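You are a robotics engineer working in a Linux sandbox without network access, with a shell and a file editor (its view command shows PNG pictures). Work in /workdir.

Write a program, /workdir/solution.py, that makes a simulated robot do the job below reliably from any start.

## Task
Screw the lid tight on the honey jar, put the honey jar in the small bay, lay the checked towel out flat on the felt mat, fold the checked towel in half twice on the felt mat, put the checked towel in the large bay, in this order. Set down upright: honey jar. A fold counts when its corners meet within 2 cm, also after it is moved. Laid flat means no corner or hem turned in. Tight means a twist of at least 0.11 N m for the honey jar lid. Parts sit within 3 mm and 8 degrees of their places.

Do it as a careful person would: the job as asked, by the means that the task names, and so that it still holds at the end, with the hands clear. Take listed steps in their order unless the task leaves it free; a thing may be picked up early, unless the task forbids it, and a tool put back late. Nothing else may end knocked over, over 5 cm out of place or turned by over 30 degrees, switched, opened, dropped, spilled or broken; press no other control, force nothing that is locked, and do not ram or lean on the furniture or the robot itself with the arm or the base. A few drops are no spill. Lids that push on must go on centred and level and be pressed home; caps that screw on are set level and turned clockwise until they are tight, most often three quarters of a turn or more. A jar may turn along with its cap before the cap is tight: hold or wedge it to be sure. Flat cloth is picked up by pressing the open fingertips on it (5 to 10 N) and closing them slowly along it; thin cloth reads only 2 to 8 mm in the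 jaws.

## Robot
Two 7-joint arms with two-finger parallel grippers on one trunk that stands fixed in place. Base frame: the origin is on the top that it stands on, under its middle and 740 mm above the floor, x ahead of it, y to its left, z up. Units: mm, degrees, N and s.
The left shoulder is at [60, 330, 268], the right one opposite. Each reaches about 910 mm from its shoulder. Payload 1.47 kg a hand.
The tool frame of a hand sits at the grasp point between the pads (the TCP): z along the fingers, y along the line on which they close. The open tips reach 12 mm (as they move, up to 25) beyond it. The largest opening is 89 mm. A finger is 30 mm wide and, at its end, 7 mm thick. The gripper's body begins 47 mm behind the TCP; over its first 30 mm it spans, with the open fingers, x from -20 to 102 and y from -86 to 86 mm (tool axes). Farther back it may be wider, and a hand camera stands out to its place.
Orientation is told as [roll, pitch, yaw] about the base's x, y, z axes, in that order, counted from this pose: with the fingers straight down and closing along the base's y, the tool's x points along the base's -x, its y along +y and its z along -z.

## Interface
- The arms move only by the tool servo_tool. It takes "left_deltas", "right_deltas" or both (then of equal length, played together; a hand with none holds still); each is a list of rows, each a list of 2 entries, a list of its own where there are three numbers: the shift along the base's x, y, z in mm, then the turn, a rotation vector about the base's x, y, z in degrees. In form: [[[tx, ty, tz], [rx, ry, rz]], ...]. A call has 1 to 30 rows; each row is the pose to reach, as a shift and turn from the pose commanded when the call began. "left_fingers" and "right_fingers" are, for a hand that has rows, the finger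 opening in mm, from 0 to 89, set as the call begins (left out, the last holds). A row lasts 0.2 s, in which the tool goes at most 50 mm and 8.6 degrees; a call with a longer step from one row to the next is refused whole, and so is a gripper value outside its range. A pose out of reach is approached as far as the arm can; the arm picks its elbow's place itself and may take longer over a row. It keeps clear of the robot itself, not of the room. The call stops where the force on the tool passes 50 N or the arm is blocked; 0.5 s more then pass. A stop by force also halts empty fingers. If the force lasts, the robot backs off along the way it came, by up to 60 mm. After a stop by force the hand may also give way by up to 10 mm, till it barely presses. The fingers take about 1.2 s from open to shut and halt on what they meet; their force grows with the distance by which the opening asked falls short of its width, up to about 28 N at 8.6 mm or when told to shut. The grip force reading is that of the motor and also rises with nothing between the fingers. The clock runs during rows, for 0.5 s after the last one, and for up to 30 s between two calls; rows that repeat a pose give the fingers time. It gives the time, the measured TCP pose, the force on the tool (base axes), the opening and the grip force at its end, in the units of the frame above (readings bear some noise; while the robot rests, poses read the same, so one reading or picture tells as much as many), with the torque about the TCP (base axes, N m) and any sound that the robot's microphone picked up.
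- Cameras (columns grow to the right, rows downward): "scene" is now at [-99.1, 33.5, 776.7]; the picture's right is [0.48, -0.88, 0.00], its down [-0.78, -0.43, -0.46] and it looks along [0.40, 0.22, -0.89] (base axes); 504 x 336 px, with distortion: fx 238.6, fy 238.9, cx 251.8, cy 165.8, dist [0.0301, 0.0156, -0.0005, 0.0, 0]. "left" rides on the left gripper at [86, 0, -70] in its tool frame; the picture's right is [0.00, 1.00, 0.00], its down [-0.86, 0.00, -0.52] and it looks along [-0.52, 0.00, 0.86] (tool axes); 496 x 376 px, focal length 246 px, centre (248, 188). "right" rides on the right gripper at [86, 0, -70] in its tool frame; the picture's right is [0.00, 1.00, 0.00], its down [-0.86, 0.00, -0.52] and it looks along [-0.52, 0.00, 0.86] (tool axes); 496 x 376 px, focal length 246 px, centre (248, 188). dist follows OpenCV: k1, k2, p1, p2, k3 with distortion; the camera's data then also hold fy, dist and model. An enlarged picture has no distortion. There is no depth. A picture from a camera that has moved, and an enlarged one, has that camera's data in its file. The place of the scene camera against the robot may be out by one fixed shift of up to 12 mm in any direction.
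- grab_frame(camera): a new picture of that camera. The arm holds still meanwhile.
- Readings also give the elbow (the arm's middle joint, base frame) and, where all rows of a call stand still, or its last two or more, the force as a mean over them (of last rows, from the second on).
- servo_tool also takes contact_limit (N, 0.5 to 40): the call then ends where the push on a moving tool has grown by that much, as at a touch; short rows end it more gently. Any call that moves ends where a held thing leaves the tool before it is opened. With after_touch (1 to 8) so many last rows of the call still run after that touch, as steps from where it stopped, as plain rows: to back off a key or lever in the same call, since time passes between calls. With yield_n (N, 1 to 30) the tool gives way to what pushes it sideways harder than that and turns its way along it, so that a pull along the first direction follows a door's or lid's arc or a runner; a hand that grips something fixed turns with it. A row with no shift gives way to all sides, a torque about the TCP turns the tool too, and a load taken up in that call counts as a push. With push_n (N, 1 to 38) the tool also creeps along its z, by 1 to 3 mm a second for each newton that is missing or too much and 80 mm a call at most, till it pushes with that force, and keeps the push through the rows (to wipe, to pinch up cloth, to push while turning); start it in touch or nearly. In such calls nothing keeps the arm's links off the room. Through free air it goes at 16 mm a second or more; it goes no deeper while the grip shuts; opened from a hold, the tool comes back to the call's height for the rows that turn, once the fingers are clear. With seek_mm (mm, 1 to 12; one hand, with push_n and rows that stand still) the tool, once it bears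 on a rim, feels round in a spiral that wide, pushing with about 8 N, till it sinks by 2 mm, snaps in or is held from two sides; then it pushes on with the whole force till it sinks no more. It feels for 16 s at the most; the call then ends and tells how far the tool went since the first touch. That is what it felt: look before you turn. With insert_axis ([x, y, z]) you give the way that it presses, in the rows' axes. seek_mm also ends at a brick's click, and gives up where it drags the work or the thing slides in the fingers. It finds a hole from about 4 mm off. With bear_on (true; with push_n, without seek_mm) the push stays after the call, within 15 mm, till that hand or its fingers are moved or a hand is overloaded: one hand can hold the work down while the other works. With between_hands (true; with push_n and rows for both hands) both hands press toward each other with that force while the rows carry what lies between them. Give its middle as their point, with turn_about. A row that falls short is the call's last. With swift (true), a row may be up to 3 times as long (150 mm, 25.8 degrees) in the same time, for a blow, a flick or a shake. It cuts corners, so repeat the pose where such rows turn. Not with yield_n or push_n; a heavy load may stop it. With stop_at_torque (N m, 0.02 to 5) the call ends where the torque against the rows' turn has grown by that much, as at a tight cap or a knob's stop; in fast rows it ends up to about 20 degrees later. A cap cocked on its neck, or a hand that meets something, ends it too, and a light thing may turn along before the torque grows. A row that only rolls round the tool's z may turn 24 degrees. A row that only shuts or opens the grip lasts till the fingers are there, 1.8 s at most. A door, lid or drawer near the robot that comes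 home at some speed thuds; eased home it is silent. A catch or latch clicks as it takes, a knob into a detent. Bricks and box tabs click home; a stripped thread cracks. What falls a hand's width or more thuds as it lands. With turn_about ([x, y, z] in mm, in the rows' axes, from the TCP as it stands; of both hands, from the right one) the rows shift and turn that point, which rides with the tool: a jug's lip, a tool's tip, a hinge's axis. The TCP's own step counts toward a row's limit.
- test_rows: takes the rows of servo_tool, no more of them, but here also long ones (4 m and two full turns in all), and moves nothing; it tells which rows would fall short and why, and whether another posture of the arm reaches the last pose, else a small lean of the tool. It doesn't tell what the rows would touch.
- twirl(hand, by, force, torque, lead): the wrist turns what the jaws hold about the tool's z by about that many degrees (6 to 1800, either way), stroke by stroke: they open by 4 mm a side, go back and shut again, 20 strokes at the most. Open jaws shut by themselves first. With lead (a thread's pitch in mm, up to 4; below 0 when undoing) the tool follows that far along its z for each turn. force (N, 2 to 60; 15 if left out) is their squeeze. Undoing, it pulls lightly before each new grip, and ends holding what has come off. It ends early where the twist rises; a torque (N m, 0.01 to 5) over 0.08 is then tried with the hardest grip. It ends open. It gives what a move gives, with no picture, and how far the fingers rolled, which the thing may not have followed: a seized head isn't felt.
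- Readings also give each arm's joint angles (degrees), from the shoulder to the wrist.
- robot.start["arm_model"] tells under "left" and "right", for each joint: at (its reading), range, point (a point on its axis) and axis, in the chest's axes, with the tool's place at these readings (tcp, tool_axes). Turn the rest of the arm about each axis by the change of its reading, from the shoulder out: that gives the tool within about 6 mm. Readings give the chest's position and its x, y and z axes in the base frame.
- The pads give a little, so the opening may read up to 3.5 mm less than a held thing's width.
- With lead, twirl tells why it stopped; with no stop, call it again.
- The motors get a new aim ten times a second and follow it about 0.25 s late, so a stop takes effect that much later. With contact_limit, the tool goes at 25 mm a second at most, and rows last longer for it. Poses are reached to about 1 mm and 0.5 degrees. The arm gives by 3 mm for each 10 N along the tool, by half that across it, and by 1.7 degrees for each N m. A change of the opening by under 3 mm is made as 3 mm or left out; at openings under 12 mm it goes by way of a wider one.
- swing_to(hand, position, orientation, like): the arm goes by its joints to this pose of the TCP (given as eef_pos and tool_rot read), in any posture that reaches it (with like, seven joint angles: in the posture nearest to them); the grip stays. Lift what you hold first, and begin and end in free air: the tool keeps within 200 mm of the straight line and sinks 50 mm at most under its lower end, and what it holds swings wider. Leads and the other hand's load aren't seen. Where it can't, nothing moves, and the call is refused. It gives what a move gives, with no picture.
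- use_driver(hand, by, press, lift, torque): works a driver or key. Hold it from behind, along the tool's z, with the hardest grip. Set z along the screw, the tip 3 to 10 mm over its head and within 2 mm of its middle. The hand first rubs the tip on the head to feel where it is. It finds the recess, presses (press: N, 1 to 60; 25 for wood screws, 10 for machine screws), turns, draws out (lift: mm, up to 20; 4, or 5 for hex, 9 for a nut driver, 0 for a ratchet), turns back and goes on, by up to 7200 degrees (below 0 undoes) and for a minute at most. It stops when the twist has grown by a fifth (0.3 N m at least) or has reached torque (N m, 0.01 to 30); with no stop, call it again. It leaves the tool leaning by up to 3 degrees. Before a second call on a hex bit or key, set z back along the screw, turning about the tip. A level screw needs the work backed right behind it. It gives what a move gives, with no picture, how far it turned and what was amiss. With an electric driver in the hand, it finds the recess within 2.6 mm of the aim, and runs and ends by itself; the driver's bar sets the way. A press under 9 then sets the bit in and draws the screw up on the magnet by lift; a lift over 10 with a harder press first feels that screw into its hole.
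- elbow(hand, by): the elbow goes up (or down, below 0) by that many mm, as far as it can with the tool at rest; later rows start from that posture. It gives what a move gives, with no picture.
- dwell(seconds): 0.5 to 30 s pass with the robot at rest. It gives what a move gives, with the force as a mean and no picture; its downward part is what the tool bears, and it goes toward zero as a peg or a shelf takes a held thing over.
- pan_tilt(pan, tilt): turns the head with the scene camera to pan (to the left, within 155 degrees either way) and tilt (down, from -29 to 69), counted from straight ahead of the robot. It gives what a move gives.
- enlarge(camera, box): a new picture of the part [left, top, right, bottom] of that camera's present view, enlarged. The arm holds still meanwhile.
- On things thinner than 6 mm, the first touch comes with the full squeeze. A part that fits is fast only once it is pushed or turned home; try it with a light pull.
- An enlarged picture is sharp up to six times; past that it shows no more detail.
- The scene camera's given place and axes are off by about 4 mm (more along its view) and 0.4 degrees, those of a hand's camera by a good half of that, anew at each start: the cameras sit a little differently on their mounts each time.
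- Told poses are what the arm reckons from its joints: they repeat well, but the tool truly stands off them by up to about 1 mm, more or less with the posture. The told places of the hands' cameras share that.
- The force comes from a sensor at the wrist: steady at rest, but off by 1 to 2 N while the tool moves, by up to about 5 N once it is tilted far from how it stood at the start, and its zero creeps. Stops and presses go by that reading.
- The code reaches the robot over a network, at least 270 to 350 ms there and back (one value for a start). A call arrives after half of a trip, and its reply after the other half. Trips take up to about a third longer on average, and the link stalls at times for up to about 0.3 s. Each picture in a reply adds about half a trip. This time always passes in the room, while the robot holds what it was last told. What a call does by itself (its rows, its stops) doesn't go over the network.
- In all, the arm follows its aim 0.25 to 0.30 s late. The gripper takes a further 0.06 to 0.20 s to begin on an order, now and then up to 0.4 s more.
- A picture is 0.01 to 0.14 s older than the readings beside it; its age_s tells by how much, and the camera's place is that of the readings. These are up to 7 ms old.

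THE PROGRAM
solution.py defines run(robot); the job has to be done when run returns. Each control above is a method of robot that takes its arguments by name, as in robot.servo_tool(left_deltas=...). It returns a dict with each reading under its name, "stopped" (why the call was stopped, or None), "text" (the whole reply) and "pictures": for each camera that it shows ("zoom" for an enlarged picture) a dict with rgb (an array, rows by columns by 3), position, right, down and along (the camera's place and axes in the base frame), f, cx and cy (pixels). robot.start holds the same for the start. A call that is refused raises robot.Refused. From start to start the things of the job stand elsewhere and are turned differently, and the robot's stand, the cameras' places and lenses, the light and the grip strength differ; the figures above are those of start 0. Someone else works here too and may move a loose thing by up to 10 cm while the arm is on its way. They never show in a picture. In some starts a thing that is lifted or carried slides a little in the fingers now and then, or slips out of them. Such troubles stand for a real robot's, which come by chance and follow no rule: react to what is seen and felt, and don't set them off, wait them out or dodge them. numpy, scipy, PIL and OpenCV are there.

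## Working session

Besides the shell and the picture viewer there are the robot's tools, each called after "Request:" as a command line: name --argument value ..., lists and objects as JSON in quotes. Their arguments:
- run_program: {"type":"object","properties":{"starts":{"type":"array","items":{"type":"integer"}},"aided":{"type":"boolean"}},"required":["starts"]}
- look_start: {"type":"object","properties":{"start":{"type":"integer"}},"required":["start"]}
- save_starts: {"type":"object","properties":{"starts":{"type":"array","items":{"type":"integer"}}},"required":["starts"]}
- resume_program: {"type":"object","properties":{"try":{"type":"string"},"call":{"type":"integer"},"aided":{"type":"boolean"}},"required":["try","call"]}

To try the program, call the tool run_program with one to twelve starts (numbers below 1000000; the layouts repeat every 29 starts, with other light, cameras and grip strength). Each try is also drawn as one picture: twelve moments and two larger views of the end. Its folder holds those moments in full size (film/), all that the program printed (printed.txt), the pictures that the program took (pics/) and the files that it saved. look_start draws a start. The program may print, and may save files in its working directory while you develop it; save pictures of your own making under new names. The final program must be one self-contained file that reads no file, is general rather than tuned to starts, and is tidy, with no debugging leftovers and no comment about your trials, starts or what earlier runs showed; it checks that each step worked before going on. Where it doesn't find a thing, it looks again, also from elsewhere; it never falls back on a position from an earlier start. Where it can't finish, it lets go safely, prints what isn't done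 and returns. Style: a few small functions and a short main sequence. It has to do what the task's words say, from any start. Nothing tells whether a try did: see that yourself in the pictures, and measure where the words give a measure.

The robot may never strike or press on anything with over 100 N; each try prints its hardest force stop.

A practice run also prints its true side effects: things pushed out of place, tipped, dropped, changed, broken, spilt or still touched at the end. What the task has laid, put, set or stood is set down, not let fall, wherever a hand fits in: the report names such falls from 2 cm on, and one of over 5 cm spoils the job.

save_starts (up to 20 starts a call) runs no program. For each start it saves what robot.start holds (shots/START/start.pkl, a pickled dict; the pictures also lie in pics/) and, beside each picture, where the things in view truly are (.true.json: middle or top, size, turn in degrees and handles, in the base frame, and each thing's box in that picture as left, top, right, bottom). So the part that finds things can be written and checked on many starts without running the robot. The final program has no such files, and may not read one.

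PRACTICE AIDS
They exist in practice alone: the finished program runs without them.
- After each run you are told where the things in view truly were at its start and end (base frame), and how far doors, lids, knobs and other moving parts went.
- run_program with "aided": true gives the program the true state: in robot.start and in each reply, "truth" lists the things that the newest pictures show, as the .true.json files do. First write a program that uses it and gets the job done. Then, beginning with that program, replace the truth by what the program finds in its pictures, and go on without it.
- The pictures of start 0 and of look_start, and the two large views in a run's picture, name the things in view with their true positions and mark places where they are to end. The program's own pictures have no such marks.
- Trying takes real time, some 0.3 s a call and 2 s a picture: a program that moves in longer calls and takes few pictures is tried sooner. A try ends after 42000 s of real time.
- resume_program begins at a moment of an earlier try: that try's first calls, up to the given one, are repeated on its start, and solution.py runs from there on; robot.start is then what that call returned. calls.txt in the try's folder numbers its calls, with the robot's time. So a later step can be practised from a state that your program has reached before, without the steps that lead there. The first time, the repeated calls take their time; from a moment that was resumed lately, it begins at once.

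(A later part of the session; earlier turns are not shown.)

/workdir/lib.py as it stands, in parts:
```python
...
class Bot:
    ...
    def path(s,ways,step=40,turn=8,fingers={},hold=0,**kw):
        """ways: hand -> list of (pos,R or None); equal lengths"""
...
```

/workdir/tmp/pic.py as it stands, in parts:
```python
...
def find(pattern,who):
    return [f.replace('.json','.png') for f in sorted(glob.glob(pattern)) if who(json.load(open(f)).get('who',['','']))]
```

```bash
cd /workdir; for d in runs/064_start* runs/06[0-3]_start*; do echo ${d:5} $(grep -h "^>>>" $d/log.txt | grep "VARIANT\|beneath\|hems\|crease\|second" | cut -c5-90 | tr '\n' '|'); done; python3 - <<'E'
import sys;sys.path.insert(0,'tmp')
from pic import *
fs=find('runs/064_start*/my/*.json',lambda w:w and w[0] in('hold_middle','grip_ridge'))
print(len(fs));open('tmp/fs.txt','w').write(' '.join(fs))
E
```

```text
064_start30 VARIANT {'lift': 44, 'sag': 4, 'turn': 90, 'wide': 48}|beneath 11.491822547055458 3.1 2.5|second [334.7 100.1] [183.9 250.6] 0.9176800018970372|
064_start32 VARIANT {'lift': 52, 'sag': 11, 'turn': 90, 'wide': 48}|beneath 28.49017434911429 2.0 2.6|fold_and_stow: the strip's hems could not be gripped|
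064_start33 VARIANT {'lift': 60, 'sag': 18, 'turn': 90, 'wide': 48}|
064_start36 VARIANT {'lift': 44, 'sag': 4, 'turn': -90, 'wide': 48}|beneath 14.974770549272659 3.5 3.5|second [341.4 99.4] [179.9 251.5] 0.9303090008348072|
064_start37 VARIANT {'lift': 52, 'sag': 11, 'turn': -90, 'wide': 48}|beneath 28.51279567285105 3.2 2.9|fold_and_stow: the strip's hems could not be gripped|
064_start38 VARIANT {'lift': 60, 'sag': 18, 'turn': -90, 'wide': 48}|beneath 28.499999999999943 11.1 2.1|fold_and_stow: the strip's hems could not be gripped|
064_start39 VARIANT {'lift': 44, 'sag': 4, 'turn': 90, 'wide': 60}|beneath 0.5195329493694969 10.9 3.2|second [322.9 91.3] [204. 265.4] 0.7893419879588888|fold_and_stow: the second fold is not even|
064_start42 VARIANT {'lift': 52, 'sag': 11, 'turn': 90, 'wide': 60}|beneath 9.509690137116946 4.4 3.3|second [340.4 105.5] [174.3 245.2] 0.9489871071476328|
064_start43 VARIANT {'lift': 60, 'sag': 18, 'turn': 90, 'wide': 60}|beneath 1.9741832769087346 3.1 3.1|second [383. 96.9] [184.7 258.1] 0.9119892709186347|fold_and_stow: the second fold is not even|
064_start44 VARIANT {'lift': 44, 'sag': 4, 'turn': -90, 'wide': 60}|beneath 17.528941056735455 4.0 3.2|second [396.1 105.6] [178.7 246.2] 0.9373068099667078|
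064_start46 VARIANT {'lift': 52, 'sag': 11, 'turn': -90, 'wide': 60}|beneath 27.979929591106224 2.8 2.8|fold_and_stow: the strip's hems could not be gripped|
064_start47 VARIANT {'lift': 60, 'sag': 18, 'turn': -90, 'wide': 60}|
060_start3
061_start3 second [388.3 113.7] [171.1 248.4] 0.9224489856250506|
062_start3 beneath 6.49184890036372 4.0 0|second [387.3 107.5] [181.6 254.9] 0.9164861628961511|TROUBLE the second fold is not even ['go', '<module>', 'fold_across', 'check_size']|
063_start3 beneath 11.47234213025022 4.3 3.7|second [392.1 103.4] [179.6 244.1] 0.9464152663004715|
32
```

```bash
cd /workdir; cat tmp/fake.py; cat tmp/ed.py; sed -n '/^def shift_pair/,/^$/p' tmp/src_064/e_cloth.py; for s in 9 10 15 4 44 49 39; do echo "== $s"; grep "stopped\|^>>>" runs/069_start$s/log.txt | grep -v "contact\|VARIANT" | sed 's/np.float64//g; s/array//g' | sed -E 's/([0-9]\.[0-9])[0-9]+/\1/g' | cut -c1-110 | awk '/brink/{exit}{printf "%s | ",$0}'; echo; done
```

```text
# dry run with a kinematic stand-in, to catch plain coding errors
import sys,os,pickle;sys.path.insert(0,'/workdir');os.chdir('/workdir/tmp')
import dev,numpy as np,vis,glob
from scipy.spatial.transform import Rotation as R
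M=dev.load()
class B(M.Box):
    def __init__(s,c,size): s.centre=np.array(c,float);s.size=np.array(size,float);s.axes=np.eye(2)
class Fake:
    class Refused(Exception):pass
    def __init__(s):
        s.start=pickle.load(open('/workdir/shots/0/start.pkl','rb'));s.s={k:v for k,v in s.start.items() if k.startswith(('left','right'))};s.t=0;s.w=50;s.tq=0;s.n=0
    def setp(s,h,p,r):
        s.s[h+'_eef_pos']=list(p);s.s[h+'_tool_rot']=list(r.as_euler('xyz',degrees=True))
    def out(s): s.n+=1;return {**s.s,'stopped':None,'text':'','time':s.t}
    def servo_tool(s,**k):
        for h in M.HANDS:
            rows=k.get(h+'_deltas')
            if not rows: continue
            assert len(rows)<=30
            P=np.array([[0,0,0]]+[r[0] for r in rows]);Q=R.from_rotvec([[0,0,0]]+[r[1] for r in rows],degrees=True)
            assert np.linalg.norm(np.diff(P,axis=0),axis=1).max()<=50
            d=np.degrees((Q[1:]*Q[:-1].inv()).magnitude()).max();assert d<=8.6 or 'push_n' in k,d
            s.setp(h,np.add(s.s[h+'_eef_pos'],rows[-1][0]),Q[-1]*R.from_euler('xyz',s.s[h+'_tool_rot'],degrees=True))
            j=list(s.s[h+'_joint angles']);j[6]+=M.SIDE[h]*sum((Q[i+1]*Q[i].inv()).as_rotvec(degrees=True)[2] for i in range(len(rows)));s.s[h+'_joint angles']=j
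            if h+'_fingers' in k: s.s[h+'_gripper_width']=k[h+'_fingers'] or s.w
            if 'push_n' in k: s.s[h+'_force']=[0,0,-2.2]
            if 'stop_at_torque' in k: s.s[h+'_ft_torque']=[0,0,.2]
        s.t+=len(k.get('left_deltas') or k['right_deltas'])*.2+.9
        return s.out()
    def swing_to(s,hand,position,orientation,like):
        s.setp(hand,position,R.from_euler('xyz',orientation,degrees=True));s.s[hand+'_joint angles']=like;s.t+=3.5;return s.out()
    def grab_frame(s,camera): return {'pictures':{camera:None}}
import warnings;warnings.simplefilter('ignore')
f=Fake();rig=M.Rig(f);MAT=np.array(eval(os.environ.get('MAT','265,110')));mat=B(MAT,(410,550));tray=B(MAT+[10,425],(400,244))
M.find_mat=lambda p:mat;M.find_tray=lambda p:tray
M.find_lid=lambda p,near,half,levels=(12,):np.array([200.,-200,levels[0]]) if half>200 else np.array([*near[:2],levels[0]],float)
M.cloth_ahead=lambda *a:3.
M.lid_match=lambda *a:(.8,None)
M.find_jar=lambda p,near,half,lid=None:np.array([230.,-300]) if half>200 else np.array(near[:2],float)
def rect(c,a,b): 
    k=np.array([[a,b],[a,-b],[-a,-b],[-a,b],[a,b]])/2+c;return np.vstack([np.linspace(k[i],k[i+1],200)[:-1] for i in range(4)])
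S={'o':rect([310,70],300,450)}
M.find_towel=lambda p,tray,near,half:S['o']
M.Rig.picture=lambda s,h:None;M.Rig.overview=lambda s:None
M.upper_flap=lambda p,o:('right',np.array([480.,-90]))
def see_tip(rig,hand,tray,near,toward):
    M.look(rig,hand,near,220);return rect(near-np.where(toward>=0,1,-1)*[100,100],200,200)
M.see_tip=see_tip
M.View=lambda *a:type('V',(),{'rgb':np.zeros((3,3,3))})
M.Rig.picture=lambda s,h:{'rgb':np.ones((3,3,3))}
Fake.dwell=lambda s,**k:s.out()
M.find_towel=lambda p,tray,near,half,z=0:S['o']
if __name__=='__main__':
    M.VARIANT.update(eval(os.environ.get('V','{}')))
    f.w=50;S['o']=rect(MAT+[45,-40],333,460)
    table=M.survey(rig);jar=M.close_jar(rig,table);M.stow_jar(rig,table,jar);print(f.t,f.n);f.w=4
    corners=M.spread(rig,table);print(f.t)
    M.find_brink=lambda p,near:near[0]
    Rm=np.array([M.OUTWARD,M.ALONG]);sr=M.see_right_corner
    def src(p,t,due):S['o']=rect([0,0],170,235)@Rm+due-82*M.OUTWARD+115*M.ALONG;M.VARIANT['slack']=99;return due
    M.see_right_corner=src;M.find_in_bay=lambda *a:S['o']
    if 'v' in sys.argv:
        old=f.servo_tool;import kin;CH={h:kin.Chain(f.start,h) for h in M.HANDS};Q={};PT={}
        def st(**k):
            r=old(**k);rig.state.update(r);out=[]
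            for h in M.HANDS:
                if h+'_deltas' in k:
                    p=rig.pose(h);a=M.bearing(h,p);q,e=CH[h].ik(p[:3],M.tool_axes(p),Q.get(h,np.array([-M.SIDE[h]*a,0,0,130,0,60,M.SIDE[h]*(p[5]-a-180)])),w3=.01);Q[h]=q;PT[h]=np.vstack([CH[h].fk(q)[2][[3,5,6]],p[:3]])
                    out.append(f"{h[0]}{p.round().astype(int)}q{q.round().astype(int)}e{e:.0f}")
            line=lambda P:np.vstack([np.linspace(P[i],P[i+1],12) for i in range(3)])
            d=np.linalg.norm(line(PT['left'])[:24,None]-line(PT['right'])[None],axis=-1).min() if len(PT)==2 else 0
            print(round(f.t),*out,'d%.0f'%d);return r
        f.servo_tool=st
    M.clamp_packet(rig,table,M.fold_across(rig,table,M.fold_lengthwise(rig,table,corners)));M.lay_in_bay(rig,table.tray);print(f.t,f.n);M.let_go(rig)
import re
def sub(p,a,b):
    p='/workdir/src/'+p;s=open(p).read();assert a in s,(p,a);open(p,'w').write(s.replace(a,b,1))
def func(p,name,new):
    p='/workdir/src/'+p;s=open(p).read();m=re.search(r'def %s\(.*?(?=\n\n\n|\Z)'%name,s,flags=re.S);assert m,name
    open(p,'w').write(s[:m.start()]+new.strip('\n')+('\n' if m.end()==len(s) else '')+s[m.end():])
def shift_pair(rig, middles, turn=0, **options):
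    """Move both hands as one, the point between their finger ends passing through the middles."""
    shares = np.linspace(0, turn, len(middles) + 1)[1:]
    rig.move({hand: [swivel(rig.pose(hand), between_tips(rig), middle, [0, 0, share]) for middle, share in zip(middles, shares)]
              for hand in HANDS}, **options)
    check_pinches(rig)

== 9
>>> span 442.8 | >>> span 469.8 | >>> span 421.9 | >>> trails [(223.0), (220.0), (213.0)] | >>> near {'left': ([346.2, 360.3]), 'right': ([ 325.7, -102. ])} [(7.5), (2.5)] | >>> flat 1.0 [11.9  9.6  5.7  7.3] [1.8 3.5 3.3 9.3] | >>> span 440.3 | >>> trails [(225.0), (226.0), (226.0)] | >>> near {'left': ([323.3, 349.9]), 'right': ([ 325.8, -112.9])} [(7.8), (1.7)] | >>> flat 1.0 [6.8 7.8 5.6 9.5] [ 0.4  1.4  3.9 10.1] | >>> span 440.2 | >>> trails [(226.0), (226.0), (226.0)] | >>> near {'left': ([322.5, 350.5]), 'right': ([ 325.9, -112.1])} [(7.4), (1.7)] | >>> flat 1.0 [ 6.8 11.1 12.  10. ] [1.1 2.1 4.8 9.8] | >>> span 440.2 | >>> trails [(227.0), (227.0), (227.0)] | >>> near {'left': ([320. , 350.6]), 'right': ([ 324.3, -111.9])} [(7.1), (2.0)] | >>> flat 1.0 [10.6  8.4  6.1 10.9] [1.4 0.3 4.7 9.2] | >>> TROUBLE late | 
== 10
      ! stopped in row 1 (right hand): the held thing left the tool; the commanded pose is now the measured on |       ! stopped in row 1 (right hand): the held thing left the tool; the commanded pose is now the measured on | >>> span 445.3 | >>> span 470.3 |       ! stopped in row 1 (right hand): the held thing left the tool; the commanded pose is now the measured on | >>> span 434.1 | >>> trails [(201.0), (185.0), (165.0)] | >>> span 469.0 | >>> TROUBLE late | 
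== 15
>>> span 438.6 | >>> span 470.7 |       ! stopped in row 1 (right hand): the held thing left the tool; the commanded pose is now the measured on |       ! stopped in row 1 (right hand): the held thing left the tool; the commanded pose is now the measured on |       ! stopped in row 1 (right hand): the held thing left the tool; the commanded pose is now the measured on | >>> fold_and_stow: the towel's corner could not be pinched | >>> span 389.2 | >>> span 470.7 | >>> span 398.4 | >>> trails [(233.0), (234.0), (225.0)] | >>> TROUBLE late | 
== 4
>>> span 471.0 | >>> span 398.9 | >>> trails [(237.0), (243.0), (243.0)] | >>> near {'left': ([313.5, 355.2]), 'right': ([ 323.4, -104.2])} [(6.6), (3.5)] | >>> flat 1.0 [ 5.5  6.9 10.2  8.5] [ 2.9  1.5 11.1  5.6] | >>> span 440.1 | >>> trails [(231.0), (230.0), (230.0)] | >>> near {'left': ([321.8, 354.5]), 'right': ([ 322.4, -105.7])} [(5.0), (3.1)] | >>> flat 1.0 [12.7  8.6  9.3  9.3] [3.4 1.6 5.8 8.3] | 
== 44
>>> span 387.6 | >>> span 470.0 | >>> span 427.1 | >>> trails [(231.0), (223.0), (209.0)] | >>> near {'left': ([368.9, 360.2]), 'right': ([ 330.5, -101.6])} [(3.4), (4.2)] | >>> flat 1.0 [ 5.8 11.3 -1.   4. ] [ 1.4  0.5  2.9 10.1] | >>> span 439.8 | >>> trails [(235.0), (236.0), (235.0)] | >>> near {'left': ([324.7, 351.1]), 'right': ([ 328.9, -113.3])} [(5.8), (3.4)] | >>> flat 1.0 [ 6.8 10.3  0.8  6.9] [2.1 1.4 2.3 6. ] | 
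== 49
      ! stopped in row 1 (left hand): the force on the tool passed its limit at 66 N (the readings are from af | >>> span 470.1 | >>> span 374.0 | >>> trails [(231.0), (213.0), (166.0)] | >>> near {'left': ([385. , 174.4]), 'right': ([ 323. , -119.8])} [(0.8), (3.8)] | >>> span 279.0 | >>> span 468.9 | >>> span 433.7 | >>> trails [(225.0), (229.0), (235.0)] | >>> near {'left': ([324.4, 287.2]), 'right': ([ 345.8, -170.8])} [(1.6), (0.4)] | >>> flat 1.0 [ 3.3 10.9  9.7 12.8] [2.4 3.  2.5 2.6] | 
== 39
>>> span 423.0 | >>> span 468.3 | >>> span 442.7 | >>> trails [(209.0), (141.0), (54.0)] | >>> span 469.2 | >>> span 433.2 | >>> trails [(220.0), (224.0), (226.0)] | >>> near {'left': ([278.9, 294.5]), 'right': ([ 290. , -165.5])} [(1.6), (1.3)] | >>> flat 1.0 [ 4.  10.5  8.8  4.8] [2.8 3.  4.2 1.2] | 
```

```bash
cd /workdir && wc -l src/*.py && cat src/a_motion.py src/c_moves.py
```

```text
  237 src/a_motion.py
  270 src/b_vision.py
   62 src/c_moves.py
  198 src/d_jar.py
  159 src/e_cloth.py
  182 src/f_towel.py
  210 src/g_fold.py
   49 src/h_main.py
 1367 total
"""Close the honey jar, stow it, then spread, fold and stow the checked towel."""
from contextlib import suppress

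import cv2
import numpy as np
from scipy.spatial.transform import Rotation

HANDS = ("left", "right")
OTHER = {"left": "right", "right": "left"}
SIDE = {"left": 1, "right": -1}
SHOULDER = {hand: np.array([60.0, 330.0 * SIDE[hand], 268.0]) for hand in HANDS}
UPPER_ARM, FOREARM, WRIST_OFFSET, HAND_LENGTH = 297.6, 351.0, 76.0, 247.0
FINGER_REACH, FINGER_HALF_WIDTH = 24.5, 15.0
FINGERS_DOWN = np.diag([-1.0, 1.0, -1.0])
AHEAD, LEFTWARD = np.eye(2)
OPEN = 89
PEDESTALS = [(SHOULDER[hand][:2], 67, 0, 340) for hand in HANDS] + [(np.array([15.0, 0.0]), 85, 0, 340)]
FINGER_IN_VIEW = np.array([[0, 376], [0, 325], [55, 305], [118, 216], [158, 216], [170, 275], [145, 376]])
FINGER_END_IN_VIEW = np.array([[102, 270], [126, 233], [139.5, 233], [145.5, 236], [155, 275]])

LID_WIDTH, LID_HEIGHT, LID_ON_JAR, JAR_HEIGHT = 49.0, 12.0, 65.5, 62.0
TOWEL_SIZE = (325.0, 452.0)
LAYER, RIM = 1.5, 2.5
MAT_SIZE, MAT_TOP = (410.0, 550.0), 3.0
TRAY_SIZE, TRAY_HEIGHT, TRAY_FLOOR = (400.0, 244.0), 40.0, 6.0
TRAY_DIVIDER, SMALL_BAY, LARGE_BAY = 107.0, 152.0, -45.0


class Trouble(Exception):
    """A step did not work."""


# ---------------------------------------------------------------- poses
# A pose is [x, y, z, tilt about x, tilt about y, yaw]: the hand points down,
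# turns by the yaw, and is then tilted by that rotation vector.

def unit(v):
    return np.asarray(v, float) / max(np.linalg.norm(v), 1e-9)


def heading(v):
    return np.degrees(np.arctan2(v[1], v[0]))


def direction(angle):
    return np.array([np.cos(np.radians(angle)), np.sin(np.radians(angle))])


def bearing(hand, point):
    return heading(np.asarray(point[:2]) - SHOULDER[hand][:2])


def radius(hand, point):
    return np.linalg.norm(np.asarray(point[:2]) - SHOULDER[hand][:2])


def rotation(pose):
    tilt = Rotation.from_rotvec([pose[3], pose[4], 0], degrees=True)
    return tilt * Rotation.from_euler("z", pose[5], degrees=True)


def tool_axes(pose):
    return rotation(pose).as_matrix() @ FINGERS_DOWN


def as_pose(point, turn, about):
    """The pose for this rotation, with the yaw counted nearest to `about`."""
    up = turn.apply([0, 0, 1])
    tilt = Rotation.from_rotvec(unit(np.cross([0, 0, 1], up)) * np.arccos(np.clip(up[2], -1, 1)))
    yaw = heading((tilt.inv() * turn).apply([1, 0, 0]))
    return np.array([*point, *tilt.as_rotvec(degrees=True)[:2], about + (yaw - about + 180) % 360 - 180])


def swivel(pose, pivot, target, turn=(0, 0, 0)):
    """The pose turned about the pivot by a rotation vector, and shifted so that the pivot comes to the target."""
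    spin = Rotation.from_rotvec(turn, degrees=True)
    return as_pose(target + spin.apply(pose[:3] - pivot), spin * rotation(pose), pose[5] + turn[2])


def placed(pose, xy=None, z=None):
    """The pose moved to another place or height, turned as before."""
    pose = np.array(pose, float)
    if xy is not None:
        pose[:2] = xy[:2]
    if z is not None:
        pose[2] = z
    return pose


def across(v):
    return np.array([-v[1], v[0]])


def yaw_along(line, about):
    """The yaw nearest to `about` at which the fingers close across the line."""
    return about + (heading(line) - about + 90) % 180 - 90


def reach(hand, point, yaw, axis=None, lean=0):
    """A pose at the point, tilted about the axis no further from `lean` than the arm needs.

    The wrist must be neither too near the shoulder nor too far from it, and the
    elbow must stay ahead of the wall behind the robot.
    """
    out = np.append(direction(bearing(hand, point)), 0)
    axis = np.array([out[1], -out[0], 0]) if axis is None else np.append(axis[:2], 0)
    angles = np.arange(-60.0, 61.0)
    along = Rotation.from_rotvec(np.outer(angles, axis), degrees=True).apply([0, 0, -1])
    offset = out - (along @ out)[:, None] * along
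    offset /= np.linalg.norm(offset, axis=1, keepdims=True)
    wrist = np.asarray(point) - HAND_LENGTH * along - WRIST_OFFSET * offset - SHOULDER[hand]
    span, level = np.linalg.norm(wrist, axis=1), np.hypot(wrist[:, 0], wrist[:, 1])
    bend = np.arccos(np.clip((UPPER_ARM**2 + span**2 - FOREARM**2) / (2 * UPPER_ARM * span), -1, 1))
    rise = np.arctan2(wrist[:, 2], level) + bend
    elbow_x = SHOULDER[hand][0] + UPPER_ARM * np.cos(rise) * wrist[:, 0] / np.maximum(level, 1)
    strain = np.maximum(0, 165 - span) + np.maximum(0, span - 620) + np.maximum(0, -55 - elbow_x)
    strain += np.maximum(0, 100 - wrist @ out)
    angle = angles[np.argmin(strain + 0.05 * np.abs(angles - lean))]
    return np.array([*point, *(angle * axis[:2]), yaw], float)


def touching_point(pose):
    """Where on the finger ends, in the tool's axes, a hand in this pose bears on the table."""
    slant = np.clip(tool_axes(pose)[2, 0] / 0.3, -1, 1)
    return np.array([-0.6 * FINGER_HALF_WIDTH * slant, 0, FINGER_REACH])


def tip_offset(pose, point=None):
    """From the TCP to that point of the finger ends, taken at their lowest height."""
    axes = tool_axes(pose)
    offset = axes @ (touching_point(pose) if point is None else point)
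    offset[2] = FINGER_REACH * axes[2, 2] - FINGER_HALF_WIDTH * abs(axes[2, 0])
    return offset


def tips_at(pose, xy, z, point=None):
    """The pose shifted so that the finger ends come to this place and height."""
    return np.append(np.append(xy, z) - tip_offset(pose, point), pose[3:])


def leaning(xy, toward, lean, yaw, z=MAT_TOP + LAYER):
    """The pose with the wrist leaning that way, in which the lower corners of the finger ends come to this place."""
    pose = np.array([0, 0, 0, *(lean * across(toward)), yaw], float)
    return tips_at(pose, xy, z, [-FINGER_HALF_WIDTH * np.sign(tool_axes(pose)[2, 0]), 0, FINGER_REACH])


# ---------------------------------------------------------------- the robot

class Rig:
    """The robot with its latest readings, moved by absolute poses."""

    def __init__(self, robot):
        self.robot = robot
        self.state = dict(robot.start)
        self.taken = {}  # hand: the pose in which it took the jar or the lid
        self.pinched = {}  # hand: the point of its finger ends that holds the towel
        self.camera_shifts = {hand: [] for hand in HANDS}

    def call(self, name, **args):
        try:
            reply = getattr(self.robot, name)(**args)
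        except self.robot.Refused as refusal:
            raise Trouble(f"{name} was refused: {refusal}")
        self.state.update(reply)
        return reply

    def read(self, hand, name):
        return np.array(self.state[f"{hand}_{name}"], float)

    def width(self, hand):
        return self.state[f"{hand}_gripper_width"]

    def pose(self, hand):
        point = self.read(hand, "eef_pos")
        wound = bearing(hand, point) + 180 + SIDE[hand] * self.read(hand, "joint angles")[6]
        return as_pose(point, Rotation.from_euler("xyz", self.read(hand, "tool_rot"), degrees=True), wound)

    def move(self, ways, fingers=None, step=45, turn=8, rest=0, may_stop=False, **options):
        """Take each hand through its list of poses, in step with the other."""
        rows = {hand: [self.pose(hand)] for hand in ways}
        for goals in zip(*ways.values()):
            gaps = [goal - rows[hand][-1] for hand, goal in zip(ways, goals)]
            count = max(max(np.linalg.norm(g[:3]) / step, np.linalg.norm(g[3:]) / turn) for g in gaps)
            for hand, goal in zip(ways, goals):
                rows[hand] += list(np.linspace(rows[hand][-1], goal, int(count) + 2)[1:])
        for hand in ways:
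            rows[hand] += rows[hand][-1:] * rest
        for first in range(0, len(next(iter(rows.values()))) - 1, 30):
            args = {f"{hand}_fingers": width for hand, width in (fingers or {}).items()}
            for hand in ways:
                base, *poses = rows[hand][first:first + 31]
                args[f"{hand}_deltas"] = [self.row(base, pose) for pose in poses]
            stopped = self.call("servo_tool", **args, **options)["stopped"]
            if stopped and not may_stop:
                raise Trouble(stopped)
            if stopped:
                return stopped
        return None

    @staticmethod
    def row(base, pose):
        turn = (rotation(pose) * rotation(base).inv()).as_rotvec(degrees=True)
        return [(pose[:3] - base[:3]).tolist(), turn.tolist()]

    def go(self, hand, *poses, fingers=None, **options):
        return self.move({hand: poses}, None if fingers is None else {hand: fingers}, **options)

    def grip(self, hands, width, rows=1, **options):
        """Set the opening with the hands at rest."""
        for hand in hands:
            options[f"{hand}_deltas"] = [[[0, 0, 0], [0, 0, 0]]] * rows
            options[f"{hand}_fingers"] = width
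        self.call("servo_tool", **options)

    def swing(self, hand, pose, like=None):
        """Go to the pose by the joints, ending with the elbow up unless told otherwise."""
        angle = bearing(hand, pose)
        like = like or [-SIDE[hand] * angle, 0, 0, 130, 0, 60, SIDE[hand] * (pose[5] - angle - 180)]
        reply = self.call("swing_to", hand=hand, position=pose[:3].tolist(), like=[float(a) for a in like],
                          orientation=rotation(pose).as_euler("xyz", degrees=True).tolist())
        if reply["stopped"]:
            raise Trouble(reply["stopped"])

    def picture(self, hand):
        """What the hand's camera sees, with the camera's place set right by the sight of the fingers."""
        picture = self.call("grab_frame", camera=hand)["pictures"][hand]
        shifts = self.camera_shifts[hand]
        if self.width(hand) > OPEN - 1.5 and len(shifts) < 5:
            shifts.append(camera_shift(picture))
        error = np.median(shifts or [[0, 0, 0]], axis=0) @ np.array([picture[axis] for axis in ("right", "down", "along")])
        fingers = [FINGER_IN_VIEW, FINGER_IN_VIEW * [-1, 1] + [picture["rgb"].shape[1], 0]]
        return dict(picture, position=picture["position"] + error, fingers=fingers)

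    def overview(self):
        """The table between the arms, as the head sees it."""
        self.call("pan_tilt", pan=0, tilt=60)
        return dict(self.call("enlarge", camera="scene", box=[156, 102, 348, 230])["pictures"]["zoom"], fingers=[])
# ---------------------------------------------------------------- getting about

CLEAR_HEIGHT = 140


def withdraw(rig, hand):
    """Draw the hand back along its fingers until it is above the things on the table."""
    pose = rig.pose(hand)
    back = -tool_axes(pose)[:, 2]
    if pose[2] < CLEAR_HEIGHT - 10:
        rig.go(hand, pose + np.append(back * (CLEAR_HEIGHT - pose[2]) / max(back[2], 0.7), [0, 0, 0]))


def travel(rig, hand, pose):
    """Bring the empty hand, wide open, to a pose above the table."""
    withdraw(rig, hand)
    gap = pose - rig.pose(hand)
    if np.linalg.norm(gap[:3]) < 200 and np.linalg.norm(gap[3:]) < 50:
        rig.go(hand, pose, fingers=OPEN)
        return
    rig.swing(hand, pose)
    if rig.width(hand) < OPEN - 2:
        rig.grip([hand], OPEN)


def park(rig, hand):
    point = [340, 580 * SIDE[hand], 250]
    if np.linalg.norm(rig.pose(hand)[:3] - point) > 20:
        travel(rig, hand, reach(hand, point, bearing(hand, point) + 180))


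def look(rig, hand, xy, z, yaw=None):
    travel(rig, hand, reach(hand, [*xy[:2], z], bearing(hand, xy) + 180 if yaw is None else yaw))
    return rig.picture(hand)


def search(rig, hand, name, finder, viewpoints):
    """Look from one viewpoint after another until the finder sees the thing."""
    for x, y, z, yaw in viewpoints:
        found = finder(look(rig, hand, (x, y), z, yaw))
        if found is not None:
            return found
    raise Trouble(f"the {name} was not found")


def lower(rig, hand, pose, force):
    """Go gently to the pose or to the first touch, and tell the height reached."""
    rig.go(hand, pose, contact_limit=force, may_stop=True)
    return rig.pose(hand)[2]


def survey(rig):
    """Find the mat and the tray."""
    park(rig, "right")
    mat = search(rig, "left", "felt mat", find_mat,
                 [(440, 160, 430, 180), (400, 60, 430, 180), (460, 260, 430, 180), (330, 0, 430, 130)])
    return Table(mat, locate_tray(rig, mat.at(10, 425)))


def locate_tray(rig, near):
    shifts = [(120, 0, 400, 180), (160, -60, 430, 180), (60, 60, 400, 230), (100, -150, 430, 150)]
    return search(rig, "left", "tray", find_tray, np.add(shifts, [*near, 0, 0]))
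```

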